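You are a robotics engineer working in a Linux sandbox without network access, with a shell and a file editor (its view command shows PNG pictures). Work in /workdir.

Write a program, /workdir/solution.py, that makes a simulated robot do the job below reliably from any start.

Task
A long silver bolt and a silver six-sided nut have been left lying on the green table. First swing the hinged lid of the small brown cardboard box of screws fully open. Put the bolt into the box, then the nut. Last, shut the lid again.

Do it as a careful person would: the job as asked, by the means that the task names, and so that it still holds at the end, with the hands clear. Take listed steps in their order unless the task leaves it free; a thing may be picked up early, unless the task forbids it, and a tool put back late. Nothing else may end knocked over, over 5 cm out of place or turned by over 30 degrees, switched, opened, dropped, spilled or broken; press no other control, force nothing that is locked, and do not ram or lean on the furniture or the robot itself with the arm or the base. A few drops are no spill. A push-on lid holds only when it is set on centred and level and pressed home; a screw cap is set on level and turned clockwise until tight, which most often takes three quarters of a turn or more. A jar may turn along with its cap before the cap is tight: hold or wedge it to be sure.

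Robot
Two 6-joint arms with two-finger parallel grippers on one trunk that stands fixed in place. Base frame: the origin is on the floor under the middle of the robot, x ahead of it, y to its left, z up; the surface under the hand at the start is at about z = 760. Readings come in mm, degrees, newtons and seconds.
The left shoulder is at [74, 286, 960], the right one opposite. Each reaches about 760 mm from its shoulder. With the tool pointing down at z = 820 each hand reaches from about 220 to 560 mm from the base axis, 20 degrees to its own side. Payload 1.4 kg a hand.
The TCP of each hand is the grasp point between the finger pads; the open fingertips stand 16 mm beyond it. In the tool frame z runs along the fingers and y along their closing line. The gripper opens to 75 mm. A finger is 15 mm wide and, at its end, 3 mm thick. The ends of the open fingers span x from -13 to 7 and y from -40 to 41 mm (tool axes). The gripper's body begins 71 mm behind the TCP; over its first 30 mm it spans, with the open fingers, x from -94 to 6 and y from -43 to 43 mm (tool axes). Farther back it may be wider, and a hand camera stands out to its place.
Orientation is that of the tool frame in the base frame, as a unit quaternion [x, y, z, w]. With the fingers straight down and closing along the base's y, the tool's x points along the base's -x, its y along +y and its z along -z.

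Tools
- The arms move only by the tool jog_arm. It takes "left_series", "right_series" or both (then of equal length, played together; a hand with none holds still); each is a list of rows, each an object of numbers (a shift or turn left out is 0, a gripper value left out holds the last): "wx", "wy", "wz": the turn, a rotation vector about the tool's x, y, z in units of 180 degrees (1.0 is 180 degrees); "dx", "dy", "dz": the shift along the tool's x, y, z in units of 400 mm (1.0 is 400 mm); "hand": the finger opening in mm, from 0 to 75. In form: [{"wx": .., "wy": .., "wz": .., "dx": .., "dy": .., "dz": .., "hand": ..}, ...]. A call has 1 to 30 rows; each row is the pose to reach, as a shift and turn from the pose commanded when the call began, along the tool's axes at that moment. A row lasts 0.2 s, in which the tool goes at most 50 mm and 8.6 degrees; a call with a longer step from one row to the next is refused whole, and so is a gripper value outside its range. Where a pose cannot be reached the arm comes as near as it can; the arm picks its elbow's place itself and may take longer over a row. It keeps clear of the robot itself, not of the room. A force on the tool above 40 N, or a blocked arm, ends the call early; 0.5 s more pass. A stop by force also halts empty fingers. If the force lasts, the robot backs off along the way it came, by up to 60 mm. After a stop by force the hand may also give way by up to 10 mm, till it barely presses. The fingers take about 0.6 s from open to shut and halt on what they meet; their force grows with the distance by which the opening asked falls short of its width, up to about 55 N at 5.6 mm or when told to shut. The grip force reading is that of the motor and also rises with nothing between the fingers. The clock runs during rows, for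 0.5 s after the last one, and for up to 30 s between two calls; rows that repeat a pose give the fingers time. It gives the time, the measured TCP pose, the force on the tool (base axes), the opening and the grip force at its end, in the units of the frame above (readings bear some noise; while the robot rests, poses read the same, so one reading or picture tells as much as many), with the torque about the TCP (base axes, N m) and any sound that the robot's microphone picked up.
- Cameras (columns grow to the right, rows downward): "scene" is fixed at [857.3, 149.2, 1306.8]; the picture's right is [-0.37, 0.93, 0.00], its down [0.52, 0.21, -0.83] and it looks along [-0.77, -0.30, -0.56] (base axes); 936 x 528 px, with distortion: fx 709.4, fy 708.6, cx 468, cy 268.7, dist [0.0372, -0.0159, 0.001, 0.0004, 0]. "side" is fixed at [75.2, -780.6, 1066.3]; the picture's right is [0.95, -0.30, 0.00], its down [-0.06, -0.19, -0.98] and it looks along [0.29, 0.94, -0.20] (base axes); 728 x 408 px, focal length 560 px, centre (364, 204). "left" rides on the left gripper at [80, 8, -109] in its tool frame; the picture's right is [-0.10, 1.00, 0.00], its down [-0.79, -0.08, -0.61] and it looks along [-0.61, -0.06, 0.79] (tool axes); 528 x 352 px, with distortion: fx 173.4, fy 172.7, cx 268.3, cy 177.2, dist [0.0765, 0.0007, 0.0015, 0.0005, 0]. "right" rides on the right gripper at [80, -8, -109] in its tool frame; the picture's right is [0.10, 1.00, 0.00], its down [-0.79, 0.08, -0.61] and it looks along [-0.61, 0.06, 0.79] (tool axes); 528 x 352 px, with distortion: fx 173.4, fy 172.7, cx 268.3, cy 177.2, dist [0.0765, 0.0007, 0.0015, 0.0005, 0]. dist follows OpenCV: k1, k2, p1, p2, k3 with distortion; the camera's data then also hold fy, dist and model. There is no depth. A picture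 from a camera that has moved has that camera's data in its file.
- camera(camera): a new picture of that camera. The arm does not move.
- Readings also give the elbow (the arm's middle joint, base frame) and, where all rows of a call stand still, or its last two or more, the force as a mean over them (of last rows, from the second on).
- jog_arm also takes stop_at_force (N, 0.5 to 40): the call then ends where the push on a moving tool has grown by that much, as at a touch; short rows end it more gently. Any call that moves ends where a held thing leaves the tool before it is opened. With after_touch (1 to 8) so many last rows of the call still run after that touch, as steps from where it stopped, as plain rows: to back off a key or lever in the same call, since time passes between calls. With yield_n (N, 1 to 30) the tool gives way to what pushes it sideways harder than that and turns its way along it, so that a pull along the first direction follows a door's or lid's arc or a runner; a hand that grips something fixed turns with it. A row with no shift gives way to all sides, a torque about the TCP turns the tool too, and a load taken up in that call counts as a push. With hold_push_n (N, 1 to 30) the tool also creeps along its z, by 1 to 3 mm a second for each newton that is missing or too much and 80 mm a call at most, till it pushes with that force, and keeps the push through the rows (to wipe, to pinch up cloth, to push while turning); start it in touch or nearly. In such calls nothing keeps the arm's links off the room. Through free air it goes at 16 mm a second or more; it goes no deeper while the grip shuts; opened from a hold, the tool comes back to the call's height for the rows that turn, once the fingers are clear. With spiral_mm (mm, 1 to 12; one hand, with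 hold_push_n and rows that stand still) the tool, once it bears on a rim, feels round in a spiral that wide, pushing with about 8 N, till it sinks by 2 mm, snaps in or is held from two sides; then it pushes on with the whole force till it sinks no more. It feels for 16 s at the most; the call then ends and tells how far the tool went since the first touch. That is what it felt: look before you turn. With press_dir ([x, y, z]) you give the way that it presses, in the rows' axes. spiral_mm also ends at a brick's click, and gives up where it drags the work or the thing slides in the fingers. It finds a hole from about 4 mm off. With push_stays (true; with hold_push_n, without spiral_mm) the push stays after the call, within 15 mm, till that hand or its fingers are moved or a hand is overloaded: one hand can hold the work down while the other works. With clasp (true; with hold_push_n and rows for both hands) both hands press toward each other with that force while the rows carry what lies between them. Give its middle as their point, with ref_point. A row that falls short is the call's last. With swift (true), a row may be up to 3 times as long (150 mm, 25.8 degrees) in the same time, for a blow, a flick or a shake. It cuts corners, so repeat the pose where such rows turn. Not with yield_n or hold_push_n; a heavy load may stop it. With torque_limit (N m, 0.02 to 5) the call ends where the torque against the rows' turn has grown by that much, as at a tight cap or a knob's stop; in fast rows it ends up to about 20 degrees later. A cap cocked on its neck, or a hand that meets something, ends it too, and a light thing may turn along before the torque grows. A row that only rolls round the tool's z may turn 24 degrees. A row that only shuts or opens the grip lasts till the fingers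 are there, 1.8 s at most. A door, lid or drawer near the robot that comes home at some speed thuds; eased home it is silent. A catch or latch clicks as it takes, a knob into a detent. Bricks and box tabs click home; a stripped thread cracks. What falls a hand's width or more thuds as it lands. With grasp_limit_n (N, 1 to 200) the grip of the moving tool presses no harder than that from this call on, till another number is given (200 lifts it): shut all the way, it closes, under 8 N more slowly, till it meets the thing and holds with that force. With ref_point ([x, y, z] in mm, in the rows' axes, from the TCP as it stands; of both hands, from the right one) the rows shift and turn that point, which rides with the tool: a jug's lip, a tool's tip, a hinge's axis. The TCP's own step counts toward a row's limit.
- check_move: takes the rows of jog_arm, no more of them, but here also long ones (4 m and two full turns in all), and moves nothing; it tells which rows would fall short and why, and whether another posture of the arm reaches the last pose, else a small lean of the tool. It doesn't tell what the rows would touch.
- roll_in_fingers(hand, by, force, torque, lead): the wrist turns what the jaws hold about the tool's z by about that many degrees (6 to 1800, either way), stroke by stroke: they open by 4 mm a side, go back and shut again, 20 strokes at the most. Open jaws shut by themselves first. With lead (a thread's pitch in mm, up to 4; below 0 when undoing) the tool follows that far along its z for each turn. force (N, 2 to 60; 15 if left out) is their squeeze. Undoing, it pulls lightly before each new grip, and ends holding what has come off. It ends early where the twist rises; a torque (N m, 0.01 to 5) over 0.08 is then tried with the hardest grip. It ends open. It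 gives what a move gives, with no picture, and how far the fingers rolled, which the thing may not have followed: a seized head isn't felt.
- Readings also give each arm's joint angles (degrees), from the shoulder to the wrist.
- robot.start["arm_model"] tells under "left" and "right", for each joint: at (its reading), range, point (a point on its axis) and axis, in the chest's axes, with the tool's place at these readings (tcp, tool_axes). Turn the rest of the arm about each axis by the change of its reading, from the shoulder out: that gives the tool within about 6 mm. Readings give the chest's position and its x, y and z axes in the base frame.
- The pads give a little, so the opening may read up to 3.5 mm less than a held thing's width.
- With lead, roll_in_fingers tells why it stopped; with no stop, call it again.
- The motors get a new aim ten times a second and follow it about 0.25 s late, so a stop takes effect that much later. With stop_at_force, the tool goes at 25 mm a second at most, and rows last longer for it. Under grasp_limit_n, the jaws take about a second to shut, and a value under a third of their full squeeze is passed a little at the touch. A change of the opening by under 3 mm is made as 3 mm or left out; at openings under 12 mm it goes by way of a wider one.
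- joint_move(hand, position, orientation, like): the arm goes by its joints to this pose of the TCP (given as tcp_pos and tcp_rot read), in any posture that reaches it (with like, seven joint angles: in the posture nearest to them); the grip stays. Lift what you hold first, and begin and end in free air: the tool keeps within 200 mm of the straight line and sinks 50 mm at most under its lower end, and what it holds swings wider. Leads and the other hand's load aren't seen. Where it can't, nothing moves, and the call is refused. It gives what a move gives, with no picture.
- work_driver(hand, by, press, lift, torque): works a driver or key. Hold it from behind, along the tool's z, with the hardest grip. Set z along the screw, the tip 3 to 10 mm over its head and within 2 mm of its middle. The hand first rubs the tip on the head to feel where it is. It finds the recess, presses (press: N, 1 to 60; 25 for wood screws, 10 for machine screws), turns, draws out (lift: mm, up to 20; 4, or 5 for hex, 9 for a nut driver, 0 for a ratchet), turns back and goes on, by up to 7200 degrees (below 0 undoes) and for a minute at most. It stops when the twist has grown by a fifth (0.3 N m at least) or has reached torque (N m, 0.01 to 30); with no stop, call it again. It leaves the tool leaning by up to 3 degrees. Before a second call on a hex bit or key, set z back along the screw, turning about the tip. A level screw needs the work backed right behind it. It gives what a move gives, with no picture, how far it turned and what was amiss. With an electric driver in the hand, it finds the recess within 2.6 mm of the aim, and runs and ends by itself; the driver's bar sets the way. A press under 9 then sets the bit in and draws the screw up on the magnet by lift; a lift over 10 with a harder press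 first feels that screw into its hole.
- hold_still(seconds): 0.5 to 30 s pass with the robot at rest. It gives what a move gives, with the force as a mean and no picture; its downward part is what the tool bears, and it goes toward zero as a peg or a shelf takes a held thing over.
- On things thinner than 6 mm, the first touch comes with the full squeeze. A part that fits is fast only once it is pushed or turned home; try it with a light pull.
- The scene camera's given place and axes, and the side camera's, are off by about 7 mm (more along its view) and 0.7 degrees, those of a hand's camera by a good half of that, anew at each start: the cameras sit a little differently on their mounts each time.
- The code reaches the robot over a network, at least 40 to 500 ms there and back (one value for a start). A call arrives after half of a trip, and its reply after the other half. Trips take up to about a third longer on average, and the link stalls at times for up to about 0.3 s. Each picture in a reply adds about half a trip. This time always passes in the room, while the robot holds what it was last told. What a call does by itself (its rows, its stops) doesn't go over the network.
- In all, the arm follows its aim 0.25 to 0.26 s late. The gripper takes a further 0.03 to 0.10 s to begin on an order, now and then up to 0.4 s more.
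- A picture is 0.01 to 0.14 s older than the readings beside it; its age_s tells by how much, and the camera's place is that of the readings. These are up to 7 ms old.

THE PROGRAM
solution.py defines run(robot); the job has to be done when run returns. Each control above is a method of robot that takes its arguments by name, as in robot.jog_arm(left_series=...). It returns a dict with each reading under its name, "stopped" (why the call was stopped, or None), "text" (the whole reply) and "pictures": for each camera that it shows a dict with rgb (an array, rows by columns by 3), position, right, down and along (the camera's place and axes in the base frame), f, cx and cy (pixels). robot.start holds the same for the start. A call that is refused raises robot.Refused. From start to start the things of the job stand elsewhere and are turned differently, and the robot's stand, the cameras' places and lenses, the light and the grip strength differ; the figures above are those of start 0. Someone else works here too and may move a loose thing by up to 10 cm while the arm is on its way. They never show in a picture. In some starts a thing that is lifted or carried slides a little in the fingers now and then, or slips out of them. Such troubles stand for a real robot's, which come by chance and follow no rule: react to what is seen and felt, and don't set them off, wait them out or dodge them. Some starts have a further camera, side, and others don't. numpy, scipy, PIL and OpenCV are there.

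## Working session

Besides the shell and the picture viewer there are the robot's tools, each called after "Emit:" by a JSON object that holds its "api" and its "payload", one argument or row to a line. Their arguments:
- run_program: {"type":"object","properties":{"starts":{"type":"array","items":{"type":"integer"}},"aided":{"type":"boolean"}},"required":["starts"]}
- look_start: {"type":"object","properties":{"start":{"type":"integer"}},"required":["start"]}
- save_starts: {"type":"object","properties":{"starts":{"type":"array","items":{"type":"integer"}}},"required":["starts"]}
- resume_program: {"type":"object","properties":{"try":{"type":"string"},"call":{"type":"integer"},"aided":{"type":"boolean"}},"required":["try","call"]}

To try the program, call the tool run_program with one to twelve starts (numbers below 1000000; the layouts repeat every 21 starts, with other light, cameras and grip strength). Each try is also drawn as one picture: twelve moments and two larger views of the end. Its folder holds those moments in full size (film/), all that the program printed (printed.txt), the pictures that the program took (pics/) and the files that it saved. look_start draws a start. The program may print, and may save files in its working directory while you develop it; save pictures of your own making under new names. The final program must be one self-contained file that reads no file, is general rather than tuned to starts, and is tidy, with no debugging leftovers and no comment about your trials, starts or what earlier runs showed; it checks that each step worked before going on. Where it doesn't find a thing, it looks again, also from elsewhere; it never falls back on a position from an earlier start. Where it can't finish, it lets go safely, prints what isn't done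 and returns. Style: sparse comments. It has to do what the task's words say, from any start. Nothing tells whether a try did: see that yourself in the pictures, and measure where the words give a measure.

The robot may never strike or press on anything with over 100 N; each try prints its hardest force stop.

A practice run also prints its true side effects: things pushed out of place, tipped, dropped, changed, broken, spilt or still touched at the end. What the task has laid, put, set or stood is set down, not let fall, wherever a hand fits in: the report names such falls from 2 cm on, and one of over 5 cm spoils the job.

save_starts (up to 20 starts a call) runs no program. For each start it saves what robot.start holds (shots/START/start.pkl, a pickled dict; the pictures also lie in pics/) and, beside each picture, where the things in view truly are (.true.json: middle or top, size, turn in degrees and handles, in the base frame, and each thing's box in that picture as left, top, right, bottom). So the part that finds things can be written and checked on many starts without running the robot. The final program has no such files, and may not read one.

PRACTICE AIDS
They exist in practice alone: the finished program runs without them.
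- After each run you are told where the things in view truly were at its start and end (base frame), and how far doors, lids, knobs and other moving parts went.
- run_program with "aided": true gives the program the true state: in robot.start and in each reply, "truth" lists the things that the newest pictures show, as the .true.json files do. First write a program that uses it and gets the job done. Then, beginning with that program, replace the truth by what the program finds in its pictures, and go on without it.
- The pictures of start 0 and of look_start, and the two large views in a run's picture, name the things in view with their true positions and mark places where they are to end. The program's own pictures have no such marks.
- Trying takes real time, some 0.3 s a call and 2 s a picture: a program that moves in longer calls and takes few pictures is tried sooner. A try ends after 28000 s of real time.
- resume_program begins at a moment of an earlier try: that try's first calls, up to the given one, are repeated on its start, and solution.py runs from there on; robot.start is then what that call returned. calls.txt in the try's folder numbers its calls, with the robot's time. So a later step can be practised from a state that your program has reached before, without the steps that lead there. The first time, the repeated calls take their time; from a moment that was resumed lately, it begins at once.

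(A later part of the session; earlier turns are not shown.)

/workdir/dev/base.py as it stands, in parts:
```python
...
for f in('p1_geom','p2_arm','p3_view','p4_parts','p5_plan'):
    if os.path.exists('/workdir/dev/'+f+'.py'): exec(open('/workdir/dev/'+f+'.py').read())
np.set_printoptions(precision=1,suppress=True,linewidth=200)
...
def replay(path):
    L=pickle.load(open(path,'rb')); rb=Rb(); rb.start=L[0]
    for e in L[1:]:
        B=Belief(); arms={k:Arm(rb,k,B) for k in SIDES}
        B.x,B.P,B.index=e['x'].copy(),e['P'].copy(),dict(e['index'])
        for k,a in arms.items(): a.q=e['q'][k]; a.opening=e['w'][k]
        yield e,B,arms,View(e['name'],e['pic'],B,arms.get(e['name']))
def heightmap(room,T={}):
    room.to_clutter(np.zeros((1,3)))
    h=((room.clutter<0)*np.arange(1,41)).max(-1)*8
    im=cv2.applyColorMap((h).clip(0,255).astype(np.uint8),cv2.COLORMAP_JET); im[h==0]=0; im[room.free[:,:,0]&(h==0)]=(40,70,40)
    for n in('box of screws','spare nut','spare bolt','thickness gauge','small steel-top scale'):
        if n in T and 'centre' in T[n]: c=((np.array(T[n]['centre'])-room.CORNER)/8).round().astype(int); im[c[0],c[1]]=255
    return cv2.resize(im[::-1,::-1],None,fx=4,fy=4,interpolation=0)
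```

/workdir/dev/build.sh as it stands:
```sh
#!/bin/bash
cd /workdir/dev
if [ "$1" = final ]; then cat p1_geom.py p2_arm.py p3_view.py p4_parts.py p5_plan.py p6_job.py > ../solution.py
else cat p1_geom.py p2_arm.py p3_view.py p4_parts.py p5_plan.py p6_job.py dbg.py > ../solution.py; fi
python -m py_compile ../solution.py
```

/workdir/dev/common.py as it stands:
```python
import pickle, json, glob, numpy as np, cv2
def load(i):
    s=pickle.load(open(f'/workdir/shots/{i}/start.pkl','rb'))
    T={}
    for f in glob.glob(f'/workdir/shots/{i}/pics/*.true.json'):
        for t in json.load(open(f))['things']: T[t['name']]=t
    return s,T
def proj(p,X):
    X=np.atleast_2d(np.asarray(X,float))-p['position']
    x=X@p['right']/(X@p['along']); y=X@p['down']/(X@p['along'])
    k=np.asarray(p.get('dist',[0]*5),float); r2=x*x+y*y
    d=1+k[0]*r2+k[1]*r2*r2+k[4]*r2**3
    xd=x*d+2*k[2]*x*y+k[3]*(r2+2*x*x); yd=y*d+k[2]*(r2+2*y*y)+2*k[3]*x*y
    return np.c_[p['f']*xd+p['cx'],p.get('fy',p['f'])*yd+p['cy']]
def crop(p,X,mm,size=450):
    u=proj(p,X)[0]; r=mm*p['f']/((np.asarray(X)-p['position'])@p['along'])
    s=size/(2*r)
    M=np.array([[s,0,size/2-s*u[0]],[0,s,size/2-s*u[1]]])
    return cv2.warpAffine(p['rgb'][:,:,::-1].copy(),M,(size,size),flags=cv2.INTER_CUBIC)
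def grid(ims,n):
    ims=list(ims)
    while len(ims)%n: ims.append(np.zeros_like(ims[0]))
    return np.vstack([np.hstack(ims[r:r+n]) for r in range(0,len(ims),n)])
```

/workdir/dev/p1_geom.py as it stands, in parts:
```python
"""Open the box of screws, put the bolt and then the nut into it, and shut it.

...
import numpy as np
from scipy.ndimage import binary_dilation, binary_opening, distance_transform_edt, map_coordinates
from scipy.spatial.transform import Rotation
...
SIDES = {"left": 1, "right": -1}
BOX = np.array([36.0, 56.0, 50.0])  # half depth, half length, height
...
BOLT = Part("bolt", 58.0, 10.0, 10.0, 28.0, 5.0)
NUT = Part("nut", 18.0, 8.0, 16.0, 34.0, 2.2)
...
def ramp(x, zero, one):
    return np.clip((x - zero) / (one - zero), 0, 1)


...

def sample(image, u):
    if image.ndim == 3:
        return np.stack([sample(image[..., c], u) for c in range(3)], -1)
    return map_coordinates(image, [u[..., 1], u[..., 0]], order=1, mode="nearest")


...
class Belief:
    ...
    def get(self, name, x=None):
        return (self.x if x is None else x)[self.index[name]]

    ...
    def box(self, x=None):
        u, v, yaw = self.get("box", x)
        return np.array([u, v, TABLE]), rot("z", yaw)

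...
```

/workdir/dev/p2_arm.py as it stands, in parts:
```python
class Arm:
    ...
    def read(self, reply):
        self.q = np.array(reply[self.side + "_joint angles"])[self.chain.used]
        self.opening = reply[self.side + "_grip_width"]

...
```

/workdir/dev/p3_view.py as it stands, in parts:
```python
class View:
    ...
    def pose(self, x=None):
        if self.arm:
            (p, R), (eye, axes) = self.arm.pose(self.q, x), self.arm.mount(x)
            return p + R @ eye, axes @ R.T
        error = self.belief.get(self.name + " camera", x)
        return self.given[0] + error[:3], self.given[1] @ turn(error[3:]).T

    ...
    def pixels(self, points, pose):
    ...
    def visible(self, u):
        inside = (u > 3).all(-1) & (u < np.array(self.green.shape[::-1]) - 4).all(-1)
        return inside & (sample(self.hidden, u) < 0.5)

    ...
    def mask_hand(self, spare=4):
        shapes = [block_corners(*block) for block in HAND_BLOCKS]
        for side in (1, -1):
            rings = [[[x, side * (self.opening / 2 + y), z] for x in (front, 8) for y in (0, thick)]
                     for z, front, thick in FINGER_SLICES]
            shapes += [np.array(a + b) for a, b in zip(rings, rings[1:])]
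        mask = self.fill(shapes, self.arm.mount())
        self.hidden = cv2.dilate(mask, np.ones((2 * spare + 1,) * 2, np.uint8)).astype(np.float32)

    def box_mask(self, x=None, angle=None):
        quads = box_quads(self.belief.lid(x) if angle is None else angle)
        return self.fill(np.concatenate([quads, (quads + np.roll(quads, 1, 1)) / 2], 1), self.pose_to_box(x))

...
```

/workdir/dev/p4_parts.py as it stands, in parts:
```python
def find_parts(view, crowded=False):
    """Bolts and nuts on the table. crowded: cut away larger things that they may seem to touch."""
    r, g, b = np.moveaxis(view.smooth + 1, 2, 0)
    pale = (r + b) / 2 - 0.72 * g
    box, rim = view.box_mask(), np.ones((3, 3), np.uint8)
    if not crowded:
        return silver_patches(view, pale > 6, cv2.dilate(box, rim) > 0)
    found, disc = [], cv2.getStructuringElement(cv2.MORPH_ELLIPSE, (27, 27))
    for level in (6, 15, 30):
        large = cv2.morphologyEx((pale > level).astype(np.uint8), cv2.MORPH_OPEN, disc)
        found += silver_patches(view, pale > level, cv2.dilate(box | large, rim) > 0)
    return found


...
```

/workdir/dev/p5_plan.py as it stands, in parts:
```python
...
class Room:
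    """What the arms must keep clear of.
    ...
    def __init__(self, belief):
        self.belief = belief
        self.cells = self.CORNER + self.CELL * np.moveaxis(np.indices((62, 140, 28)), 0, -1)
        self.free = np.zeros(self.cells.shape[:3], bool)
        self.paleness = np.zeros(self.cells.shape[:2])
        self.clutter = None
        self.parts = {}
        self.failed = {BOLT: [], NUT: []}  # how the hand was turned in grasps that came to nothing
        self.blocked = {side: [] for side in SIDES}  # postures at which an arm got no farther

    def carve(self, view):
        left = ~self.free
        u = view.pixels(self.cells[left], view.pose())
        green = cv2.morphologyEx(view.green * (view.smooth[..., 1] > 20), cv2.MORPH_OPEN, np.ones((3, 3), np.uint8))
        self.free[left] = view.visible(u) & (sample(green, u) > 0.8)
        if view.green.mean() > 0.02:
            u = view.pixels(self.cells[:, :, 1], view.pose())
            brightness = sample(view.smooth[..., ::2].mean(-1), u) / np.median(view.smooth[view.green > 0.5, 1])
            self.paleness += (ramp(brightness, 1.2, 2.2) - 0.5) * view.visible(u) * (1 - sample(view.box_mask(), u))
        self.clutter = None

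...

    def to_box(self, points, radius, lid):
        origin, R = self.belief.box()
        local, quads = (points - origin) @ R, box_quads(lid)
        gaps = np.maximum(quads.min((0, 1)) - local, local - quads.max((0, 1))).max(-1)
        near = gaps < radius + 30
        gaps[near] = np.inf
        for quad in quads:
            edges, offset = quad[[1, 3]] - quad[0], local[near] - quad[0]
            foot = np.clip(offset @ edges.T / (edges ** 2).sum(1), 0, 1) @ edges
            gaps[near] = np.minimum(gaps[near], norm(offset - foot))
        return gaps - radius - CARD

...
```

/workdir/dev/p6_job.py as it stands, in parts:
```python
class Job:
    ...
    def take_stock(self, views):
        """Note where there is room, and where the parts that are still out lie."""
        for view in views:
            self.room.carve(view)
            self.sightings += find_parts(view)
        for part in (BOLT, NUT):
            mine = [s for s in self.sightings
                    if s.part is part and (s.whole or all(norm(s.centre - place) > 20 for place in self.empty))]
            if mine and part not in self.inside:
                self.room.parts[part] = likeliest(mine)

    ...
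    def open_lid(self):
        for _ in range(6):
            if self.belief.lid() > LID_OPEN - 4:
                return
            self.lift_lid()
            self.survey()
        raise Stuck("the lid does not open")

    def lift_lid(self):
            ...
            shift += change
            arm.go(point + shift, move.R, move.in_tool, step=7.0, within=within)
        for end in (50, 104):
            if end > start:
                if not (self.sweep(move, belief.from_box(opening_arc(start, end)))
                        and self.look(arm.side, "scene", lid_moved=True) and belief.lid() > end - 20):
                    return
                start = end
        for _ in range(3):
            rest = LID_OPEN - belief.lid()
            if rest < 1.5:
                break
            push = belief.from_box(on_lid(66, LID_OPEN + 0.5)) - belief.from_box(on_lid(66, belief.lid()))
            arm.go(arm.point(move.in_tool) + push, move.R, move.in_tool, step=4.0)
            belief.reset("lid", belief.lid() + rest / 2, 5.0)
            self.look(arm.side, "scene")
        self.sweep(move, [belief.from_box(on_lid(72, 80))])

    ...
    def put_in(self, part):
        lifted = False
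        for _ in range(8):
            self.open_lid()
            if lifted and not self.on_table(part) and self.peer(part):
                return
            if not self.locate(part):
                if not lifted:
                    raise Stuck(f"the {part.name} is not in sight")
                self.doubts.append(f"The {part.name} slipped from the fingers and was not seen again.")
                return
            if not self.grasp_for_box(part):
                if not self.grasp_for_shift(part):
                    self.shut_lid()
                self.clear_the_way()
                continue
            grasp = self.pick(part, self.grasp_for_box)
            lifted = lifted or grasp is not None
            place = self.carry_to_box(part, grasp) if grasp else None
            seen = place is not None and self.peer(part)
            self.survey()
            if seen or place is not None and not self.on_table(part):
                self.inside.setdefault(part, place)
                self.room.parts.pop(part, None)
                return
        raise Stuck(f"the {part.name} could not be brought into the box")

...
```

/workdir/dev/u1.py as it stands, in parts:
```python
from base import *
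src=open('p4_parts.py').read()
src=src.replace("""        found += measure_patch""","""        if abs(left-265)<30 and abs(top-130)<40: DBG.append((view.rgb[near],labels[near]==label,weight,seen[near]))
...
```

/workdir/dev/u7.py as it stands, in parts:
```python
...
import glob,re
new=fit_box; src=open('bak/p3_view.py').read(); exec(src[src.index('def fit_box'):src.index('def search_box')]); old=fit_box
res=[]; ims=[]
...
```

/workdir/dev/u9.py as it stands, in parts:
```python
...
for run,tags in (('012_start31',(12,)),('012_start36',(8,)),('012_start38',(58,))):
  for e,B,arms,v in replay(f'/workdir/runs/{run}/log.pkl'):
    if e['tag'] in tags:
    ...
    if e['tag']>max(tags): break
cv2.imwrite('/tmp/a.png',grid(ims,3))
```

```bash
cd /workdir/dev; cp p*.py bak/; python - <<'E'
def sub(f,a,b):
    s=open(f).read(); assert s.count(a)==1,(f,a,s.count(a)); open(f,'w').write(s.replace(a,b))
s=open('p5_plan.py').read()
i=s.index('        self.free = np.zeros(self.cells.shape[:3], bool)'); j=s.index('    def to_box(self')
s=s[:i]+'''        self.views, self.clutter = [], None
        self.parts = {}
        self.failed = {BOLT: [], NUT: []}  # how the hand was turned in grasps that came to nothing
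        self.blocked = {side: [] for side in SIDES}  # postures at which an arm got no farther

    def remember(self, view):
        self.views.append(view)
        del self.views[8:-8]
        self.clutter = None

    def solid_cells(self):
        free, paleness = np.zeros(self.cells.shape[:3], bool), np.zeros(self.cells.shape[:2])
        for view in self.views:
            green = cv2.morphologyEx(view.green * (view.smooth[..., 1] > 20), cv2.MORPH_OPEN, square(3))
            if green.mean() < 0.02:
                continue
            u = view.pixels(self.cells[~free], view.pose())
            free[~free] = view.visible(u) & (sample(green, u) > 0.8)
            u = view.pixels(self.cells[:, :, 1], view.pose())
            brightness = sample(view.smooth[..., ::2].mean(-1), u) / np.median(view.smooth[green > 0.5, 1])
            shown = view.visible(u) & (sample(np.maximum(view.brown, view.box_mask()), u) < 0.5)
            paleness += (ramp(brightness, 1.2, 2.2) - 0.5) * shown
        origin, R = self.belief.box()
        table = free[:, :, 0] | (abs(((self.cells[:, :, 0] - origin) @ R)[..., :2]) < BOX[:2] + 25).all(-1)
        taken = binary_opening(np.pad(~table & (table.cumsum(0) > 0), 4, "edge"), square(5))[4:-4, 4:-4]
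        solid = np.pad(taken[..., None] & ~free, ((0, 0), (0, 0), (0, 12)))
        solid[binary_dilation(binary_opening(paleness > 0.1, np.ones((5, 7))), square(7)), 3:] = False
        solid[-1, :, 0] = True
        return solid

    def to_clutter(self, points):
        if self.clutter is None:
            self.clutter = (distance_transform_edt(~self.solid_cells()) - 0.5) * self.CELL
        index = np.moveaxis((points - self.CORNER) / self.CELL, -1, 0)
        return map_coordinates(self.clutter, index, order=1, mode="nearest")

'''+s[j:]
open('p5_plan.py','w').write(s)
sub('p1_geom.py','''def sample(image, u):''','''def square(size):
    return np.ones((size, size), np.uint8)


def sample(image, u):''')
sub('p3_view.py','np.ones((2 * spare + 1,) * 2, np.uint8)','square(2 * spare + 1)')
sub('p3_view.py','cv2.MORPH_OPEN, np.ones((3, 3), np.uint8))','cv2.MORPH_OPEN, square(3))')
sub('p4_parts.py','''    box, rim = view.box_mask(), np.ones((3, 3), np.uint8)''','''    box, rim = view.box_mask(), square(3)''')
s=open('p6_job.py').read().replace('self.room.carve(','self.room.remember('); open('p6_job.py','w').write(s)
sub('p6_job.py','''            for _ in range(3):
                if part in self.inside''','''            for _ in range(6):
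                if part in self.inside''')
sub('p6_job.py','''        for _ in range(8):
            self.open_lid()''','''        for _ in range(12):
            self.open_lid()''')
s=open('base.py').read().replace("im[room.free[:,:,0]&(h==0)]=(40,70,40)","im[h==0]=(40,70,40)"); open('base.py','w').write(s)
E
cat > /tmp/w11.py <<'E'
import sys; sys.path.insert(0,'/workdir/dev')
from base import *
ims=[]
for run in sys.argv[2:]:
    ev=[]
    for x in replay(f'/workdir/runs/{run}/log.pkl'):
        if x[0]['tag']>int(sys.argv[1]): break
        ev.append(x)
    e,B,arms,_=ev[-1]; room=Room(B); T=e['truth']
    for k,x in enumerate(ev):
        x[3].belief=B; x[3].arm=arms.get(x[3].name)
        if x[0]['tag']<=7 or x[3].opening==75 if x[3].arm else True: room.remember(x[3])
    t=time.time(); im=np.ascontiguousarray(heightmap(room,T)); 
    h=((room.clutter<0)*np.arange(1,41)).max(-1)*8
    b=B.get('box'); tb=T['box of screws']['centre']
    j=int(round((b[1]-25+560)/8)); edge=[240+8*np.argmax(h[5:,jj]>0)+40-4-b[0] for jj in range(j-7,j+8,2)]
    print(run,len(room.views),'%.1fs'%(time.time()-t),'drift',b[:2]-tb[:2],'scale edge - box (true 110)',np.array(edge))
    cv2.putText(im,run[-3:],(2,240),0,.5,(0,255,255),1); ims.append(im)
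cv2.imwrite('/tmp/a.png',grid(ims,3))
E
python /tmp/w11.py 60 $(ls /workdir/runs | grep '^019\|^018_start1[13][72]')
```

```text
018_start117 16 0.4s drift [1.3 5.5] scale edge - box (true 110) [118.7 118.7 118.7 118.7 118.7 118.7 118.7 118.7]
018_start132 16 0.4s drift [-19.1  -1.5] scale edge - box (true 110) [121.1 121.1 121.1 121.1 121.1 121.1 121.1 121.1]
018_start137 16 0.4s drift [-5.6  8.2] scale edge - box (true 110) [121.6 121.6 121.6 121.6 121.6 121.6 113.6 113.6]
019_start143 16 0.4s drift [-4.8  1.2] scale edge - box (true 110) [114.8 114.8 114.8 114.8 114.8 114.8 114.8 114.8]
019_start144 16 0.4s drift [-8.   8.8] scale edge - box (true 110) [118. 118. 118. 118. 118. 118. 118. 118.]
019_start145 16 0.4s drift [-2.2  3.1] scale edge - box (true 110) [112.2 112.2 112.2 120.2 120.2 120.2 120.2 120.2]
019_start146 16 0.4s drift [-2.5 -2.4] scale edge - box (true 110) [120.5 120.5 120.5 112.5 112.5 120.5 120.5 120.5]
019_start147 16 0.4s drift [-14.4   1.2] scale edge - box (true 110) [116.4 116.4 116.4 116.4 116.4 116.4 116.4 116.4]
019_start148 16 0.4s drift [-18.    5.2] scale edge - box (true 110) [136. 136. 136. 136. 136. 136. 136. 136.]
019_start149 16 0.4s drift [ 5.9 -9.6] scale edge - box (true 110) [118.1 118.1 110.1 110.1 110.1 118.1 118.1 118.1]
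019_start150 16 0.4s drift [3.7 0.3] scale edge - box (true 110) [114.3 114.3 122.3 122.3 122.3 122.3 122.3 122.3]
019_start151 16 0.5s drift [-12.7  -1.9] scale edge - box (true 110) [122.7 122.7 122.7 122.7 122.7 122.7 122.7 122.7]
019_start152 16 0.4s drift [ 6.4 -3.4] scale edge - box (true 110) [118.6 118.6 118.6 118.6 118.6 126.6 126.6 126.6]
019_start153 16 0.4s drift [-12.9   7.1] scale edge - box (true 110) [114.9 114.9 114.9 114.9 114.9 114.9 114.9 114.9]
019_start154 16 0.5s drift [-2.5  0.3] scale edge - box (true 110) [120.5 120.5 120.5 120.5 120.5 120.5 120.5 120.5]
```

View /tmp/a.png

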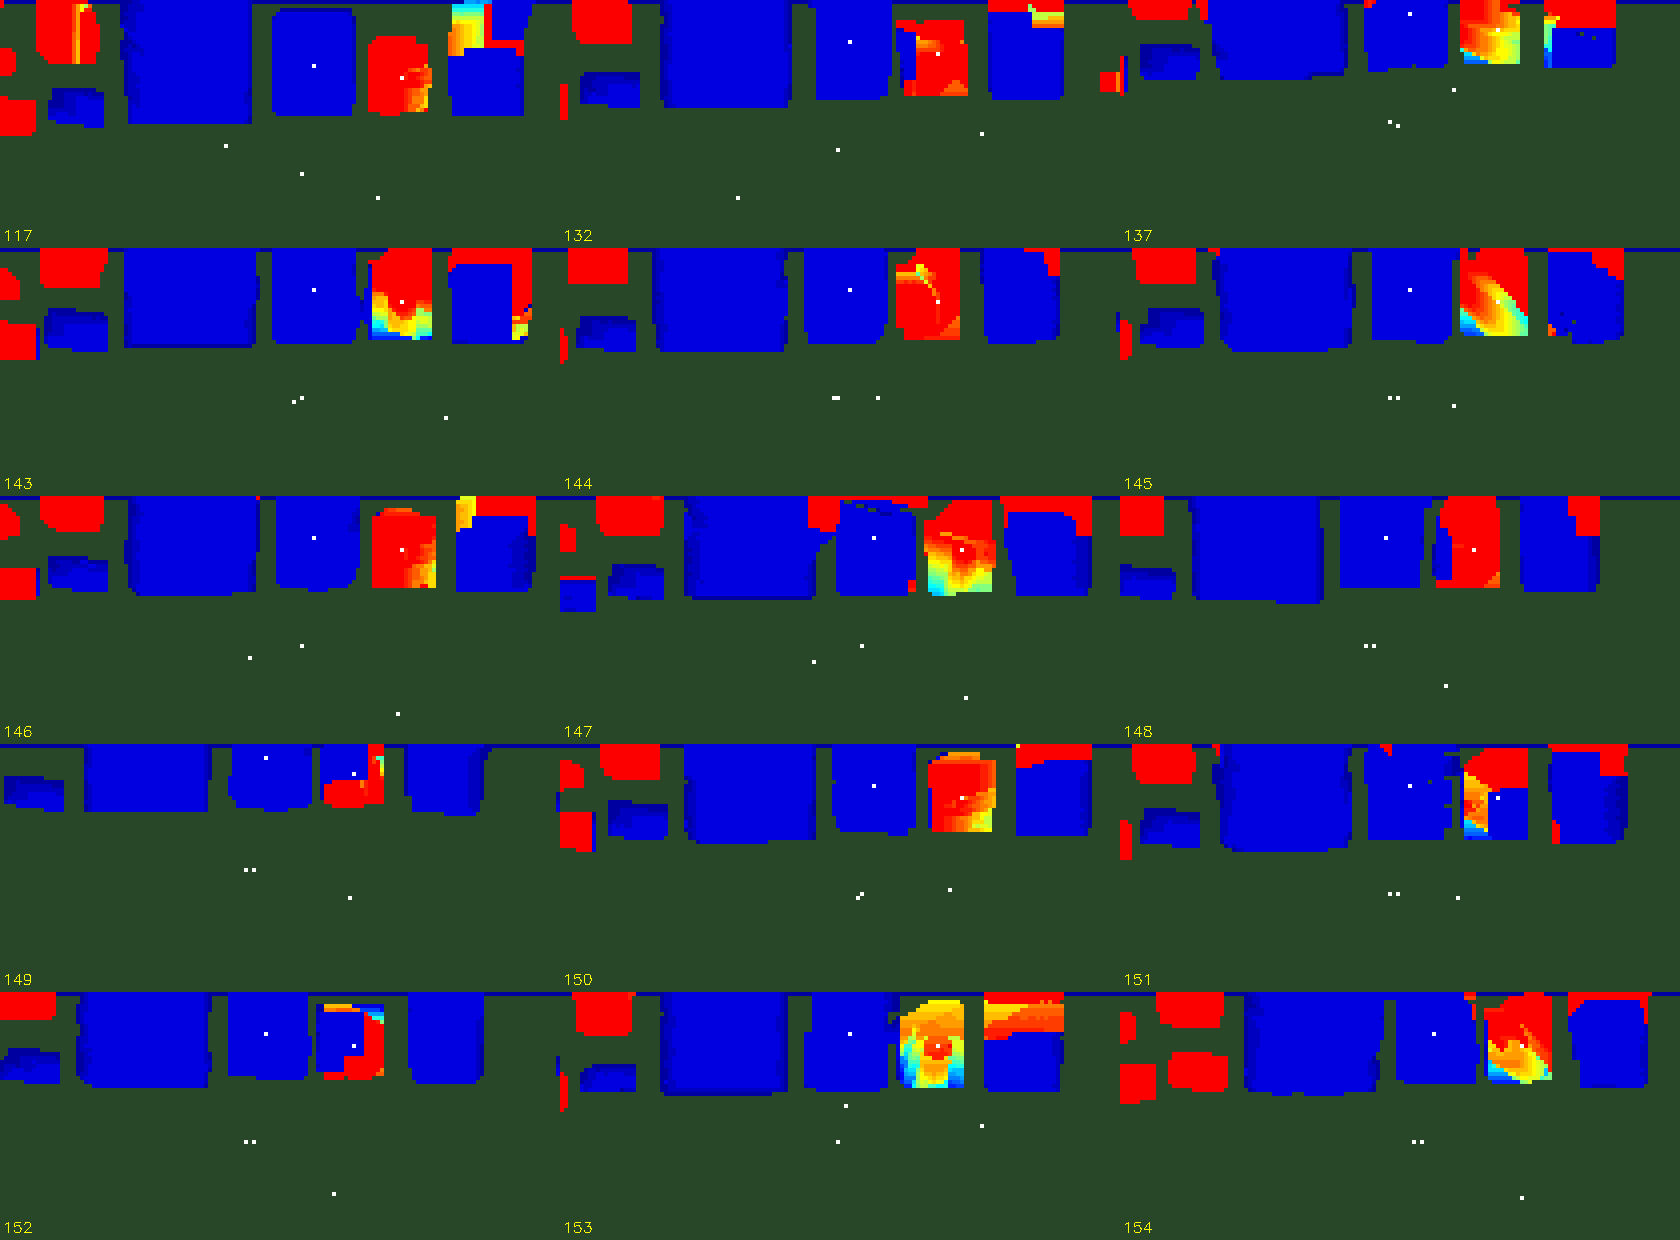

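```bash
cd /workdir/dev; cat > /tmp/w10.py <<'E'
import sys; sys.path.insert(0,'/workdir/dev')
from base import *
rows=[]
for run in sys.argv[1:]:
    ev=[]
    for x in replay(f'/workdir/runs/{run}/log.pkl'):
        if x[0]['tag']>60: break
        ev.append(x)
    e,B,arms,_=ev[-1]; room=Room(B)
    for k,x in enumerate(ev):
        x[3].belief=B; x[3].arm=arms.get(x[3].name); x[3].tag=x[0]['tag']
        if x[0]['tag']<=7 or x[3].opening==75 if x[3].arm else True: room.remember(x[3])
    x,y=np.mgrid[760:500:-2.5,0:-400:-2.5].astype(float)
    P=np.stack([x,y+B.get('box')[1],np.full_like(x,772)],-1)
    for v in room.views[:10]:
        u=v.pixels(P,v.pose()); im=sample(v.rgb,u)*v.visible(u)[...,None]
        g=np.median(v.smooth[...,1][v.green>0.5])
        im=np.ascontiguousarray(im[...,::-1].astype(np.uint8)); cv2.putText(im,'%s %s %d %d'%(run[-3:],v.name,v.tag,g),(2,100),0,.4,(0,255,255),1)
        rows.append(im)
cv2.imwrite('/tmp/a.png',grid(rows,10))
E
python /tmp/w10.py 019_start149 019_start151 019_start152 019_start148 018_start132
```

```text
(no output)
```

View /tmp/a.png

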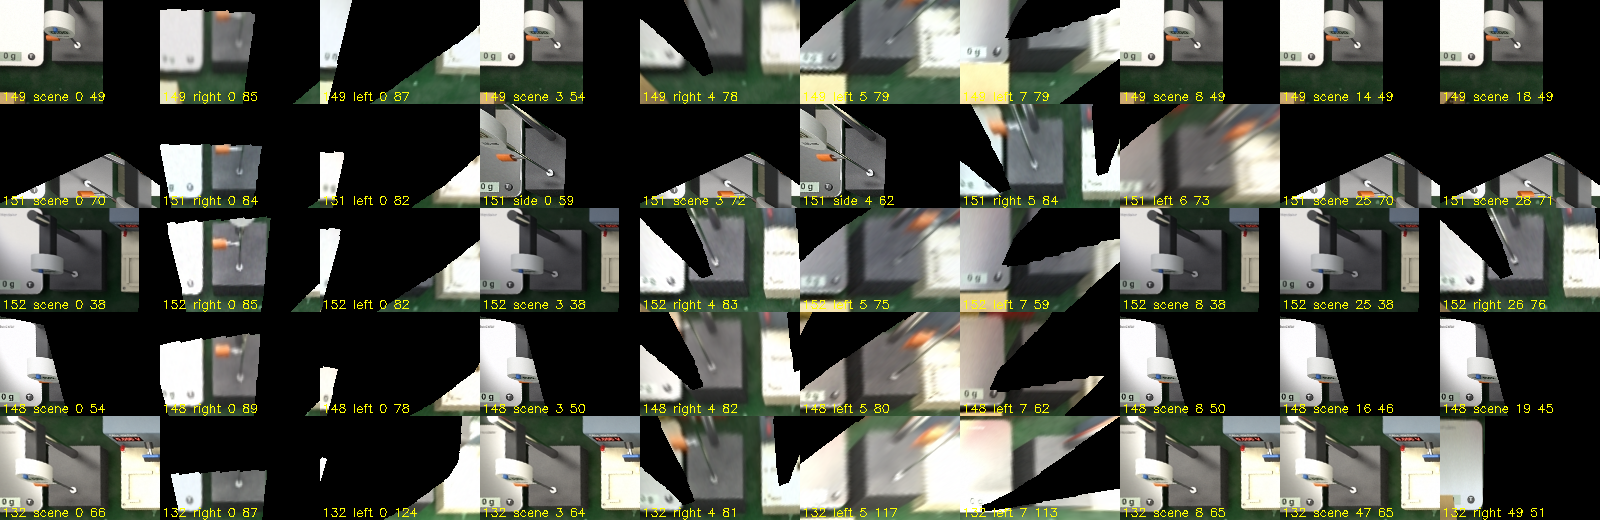

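```bash
cd /workdir/dev; python - <<'E'
s=open('p5_plan.py').read()
i=s.index('    def solid_cells(self):'); j=s.index('    def to_clutter(self')
s=s[:i]+'''    def low_tops(self):
        """Where the cameras, with one vote each, see a broad pale surface."""
        votes = {view.name: np.zeros((2, *self.cells.shape[:2])) for view in self.views}
        for view in self.views:
            u = view.pixels(self.cells[:, :, 1], view.pose())
            table = np.average(view.smooth[..., 1], weights=view.green + 1e-6)
            pale = ramp(sample(view.smooth[..., ::2].mean(-1), u) / table, 1.3, 2.3)
            shown = view.visible(u) & (sample(np.maximum(view.brown, view.box_mask()), u) < 0.5)
            votes[view.name] += [(pale - 0.55) * shown, shown]
        paleness = sum(total / np.maximum(count, 1) for total, count in votes.values())
        return binary_dilation(binary_opening(binary_closing(paleness > 0), np.ones((5, 13))), square(7))

    def solid_cells(self):
        free = np.zeros(self.cells.shape[:3], bool)
        for view in self.views:
            green = cv2.morphologyEx(view.green * (view.smooth[..., 1] > 20), cv2.MORPH_OPEN, square(3))
            u = view.pixels(self.cells[~free], view.pose())
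            free[~free] = view.visible(u) & (sample(green, u) > 0.8)
        origin, R = self.belief.box()
        table = free[:, :, 0] | (abs(((self.cells[:, :, 0] - origin) @ R)[..., :2]) < BOX[:2] + 25).all(-1)
        taken = binary_opening(np.pad(~table & (table.cumsum(0) > 0), 4, "edge"), square(5))[4:-4, 4:-4]
        solid = np.pad(taken[..., None] & ~free, ((0, 0), (0, 0), (0, 12)))
        solid[self.low_tops(), 3:] = False
        solid[-1, :, 0] = True
        return binary_dilation(solid, square(3)[..., None])

'''+s[j:]
open('p5_plan.py','w').write(s)
s=open('p1_geom.py').read()
s=s.replace('import binary_dilation,','import binary_closing, binary_dilation,')
open('p1_geom.py','w').write(s)
E
sed -i 's/grid(ims,3)/cv2.resize(grid(ims,5),None,fx=.6,fy=.6,interpolation=cv2.INTER_AREA)/' /tmp/w11.py
python /tmp/w11.py 60 $(ls /workdir/runs | grep '^019\|^018\|^015') | cut -c1-14,50-200 | tail -32
```

```text
015_start108 1 - box (true 110) [110.1 110.1 110.1 110.1 110.1 110.1 110.1 110.1]
015_start110 1 - box (true 110) [110.7 110.7 110.7 110.7 110.7 110.7 118.7 118.7]
015_start111 1ge - box (true 110) [105.1 105.1 105.1 105.1 105.1 105.1 113.1 113.1]
015_start112 1 box (true 110) [107.4 107.4 107.4 107.4 107.4 107.4 107.4 107.4]
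015_start113 1 - box (true 110) [107.9 107.9 107.9 107.9 107.9 107.9 107.9 107.9]
015_start114 1ge - box (true 110) [104.7 104.7 104.7 104.7 104.7 104.7 104.7 104.7]
015_start116 1 box (true 110) [107.7 107.7 107.7 107.7 107.7 107.7 115.7 115.7]
015_start117 1 box (true 110) [101.7 101.7 101.7 101.7 101.7 101.7 101.7 101.7]
015_start119 1 - box (true 110) [111.3 111.3 111.3 111.3 111.3 111.3 111.3 111.3]
015_start121 1 - box (true 110) [ 99.3  99.3  99.3  99.3  99.3 115.3 115.3 115.3]
015_start123 1 - box (true 110) [113.8 113.8 113.8 121.8 121.8 113.8 113.8 113.8]
015_start125 1 - box (true 110) [117.4 117.4 117.4 109.4 109.4 109.4 109.4 109.4]
018_start111 1ge - box (true 110) [104. 104. 104. 104. 112. 112. 112. 112.]
018_start114 1ge - box (true 110) [109.2 109.2 109.2 109.2 109.2 109.2 109.2 109.2]
018_start117 1 box (true 110) [110.7 110.7 110.7 110.7 110.7 110.7 110.7 110.7]
018_start132 1ge - box (true 110) [113.1 113.1 113.1 113.1 113.1 113.1 113.1 113.1]
018_start137 1 - box (true 110) [113.6 113.6 113.6 113.6 113.6 113.6 105.6 105.6]
018_start138 1 box (true 110) [108.3 108.3 108.3 108.3 108.3 108.3 116.3 116.3]
019_start143 1 - box (true 110) [106.8 106.8 106.8 106.8 106.8 106.8 106.8 106.8]
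019_start144 1 - box (true 110) [110. 110. 110. 110. 110. 110. 110. 110.]
019_start145 1 - box (true 110) [104.2 104.2 104.2 104.2 112.2 112.2 112.2 112.2]
019_start146 1 - box (true 110) [112.5 112.5 104.5 104.5 104.5 104.5 112.5 112.5]
019_start147 1ge - box (true 110) [108.4 108.4 108.4 108.4 108.4 108.4 108.4 108.4]
019_start148 1ge - box (true 110) [128. 128. 128. 128. 128. 128. 128. 128.]
019_start149 1 - box (true 110) [110.1 102.1 102.1 102.1 102.1 110.1 110.1 110.1]
019_start150 1 box (true 110) [106.3 106.3 106.3 114.3 114.3 114.3 114.3 114.3]
019_start151 1ge - box (true 110) [114.7 114.7 114.7 114.7 114.7 114.7 114.7 114.7]
019_start152 1 - box (true 110) [110.6 110.6 110.6 110.6 110.6 110.6 118.6 118.6]
019_start153 1ge - box (true 110) [106.9 106.9 106.9 106.9 106.9 106.9 106.9 106.9]
019_start154 1 - box (true 110) [112.5 112.5 112.5 112.5 112.5 112.5 112.5 112.5]
```

View /tmp/a.png

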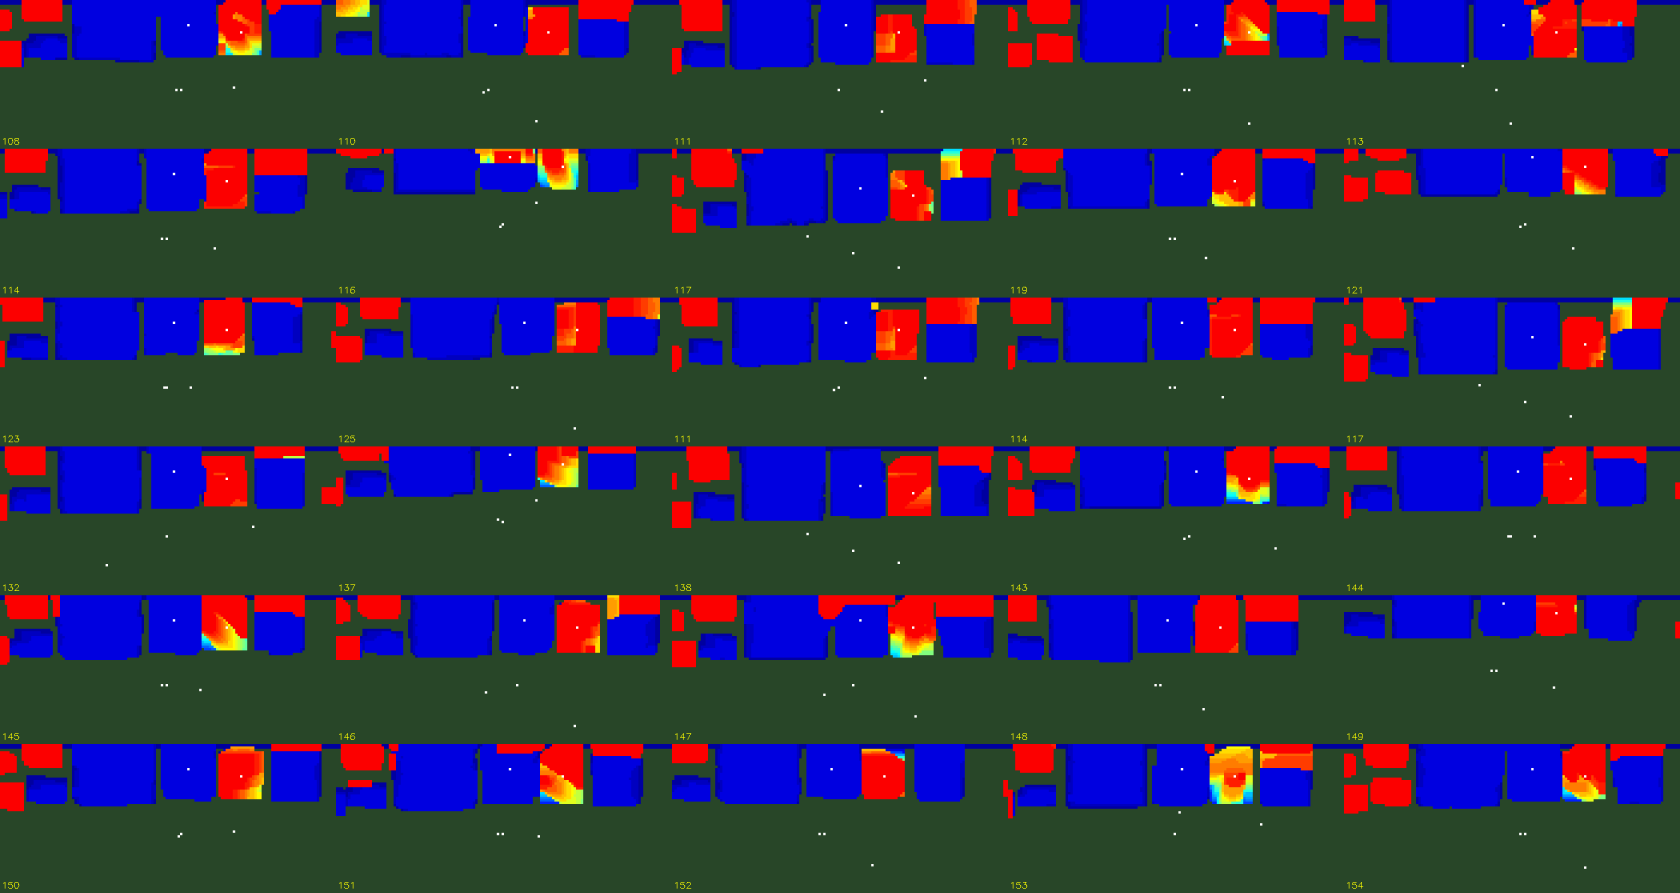

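```bash
cd /workdir/dev; python /tmp/w8.py | grep 'L12\|L11\|L9 \|L6 \|L8 \|L16\|NONE'; ./build.sh
```

```text
L16 box 470 | open -0.5 r y90 p0 r-55 e95 | shut 2.2 r y90 p45 r0 e54 | bolt 2.8 r y118 p15 r-4 e47 drop 1.0 r y90 p15 r0 e60 | nut 1.0 r y89 p0 r0 e106 drop 1.0 r y90 p0 r0 e55
L12 box 377 | open 0.8 r y90 p0 r-45 e102 | shut 0.8 r y90 p15 r0 e63 | bolt 2.0 l y30 p0 r0 e75 drop 1.0 l y-90 p0 r0 e51 | nut 16.6 r y-64 p0 r16 e109 drop 1.0 r y90 p0 r0 e86
L11 box 471 | open -0.0 r y90 p0 r-55 e82 | shut 2.6 l y-90 p45 r0 e45 | bolt 2.7 l y36 p0 r0 e71 drop 1.6 l y-90 p0 r8 e46 | nut 5.9 r y-91 p0 r16 e84 drop 1.3 r y90 p0 r-8 e51
L9 box 420 | open -0.0 r y90 p0 r-55 e94 | shut 1.5 l y-90 p30 r0 e51 | bolt 4.5 l y24 p0 r-16 e89 drop 1.0 l y-90 p0 r0 e53 | nut 1.1 r y78 p0 r0 e97 drop 1.0 r y90 p0 r0 e61
L8 box 423 | open -0.5 l y-90 p0 r55 e104 | shut 1.5 l y-90 p30 r0 e61 | bolt 3.7 l y61 p0 r-8 e88 drop 1.0 l y-90 p0 r0 e69 | nut 1.4 r y88 p0 r0 e82 drop 1.3 r y90 p0 r-8 e51
L6 box 420 | open -0.0 l y-90 p0 r55 e94 | shut 1.5 l y-90 p30 r0 e53 | bolt SHIFT 2.0 l y-70 p15 r0 e51 | nut 2.0 r y83 p0 r0 e90 drop 1.0 r y90 p0 r0 e58
```

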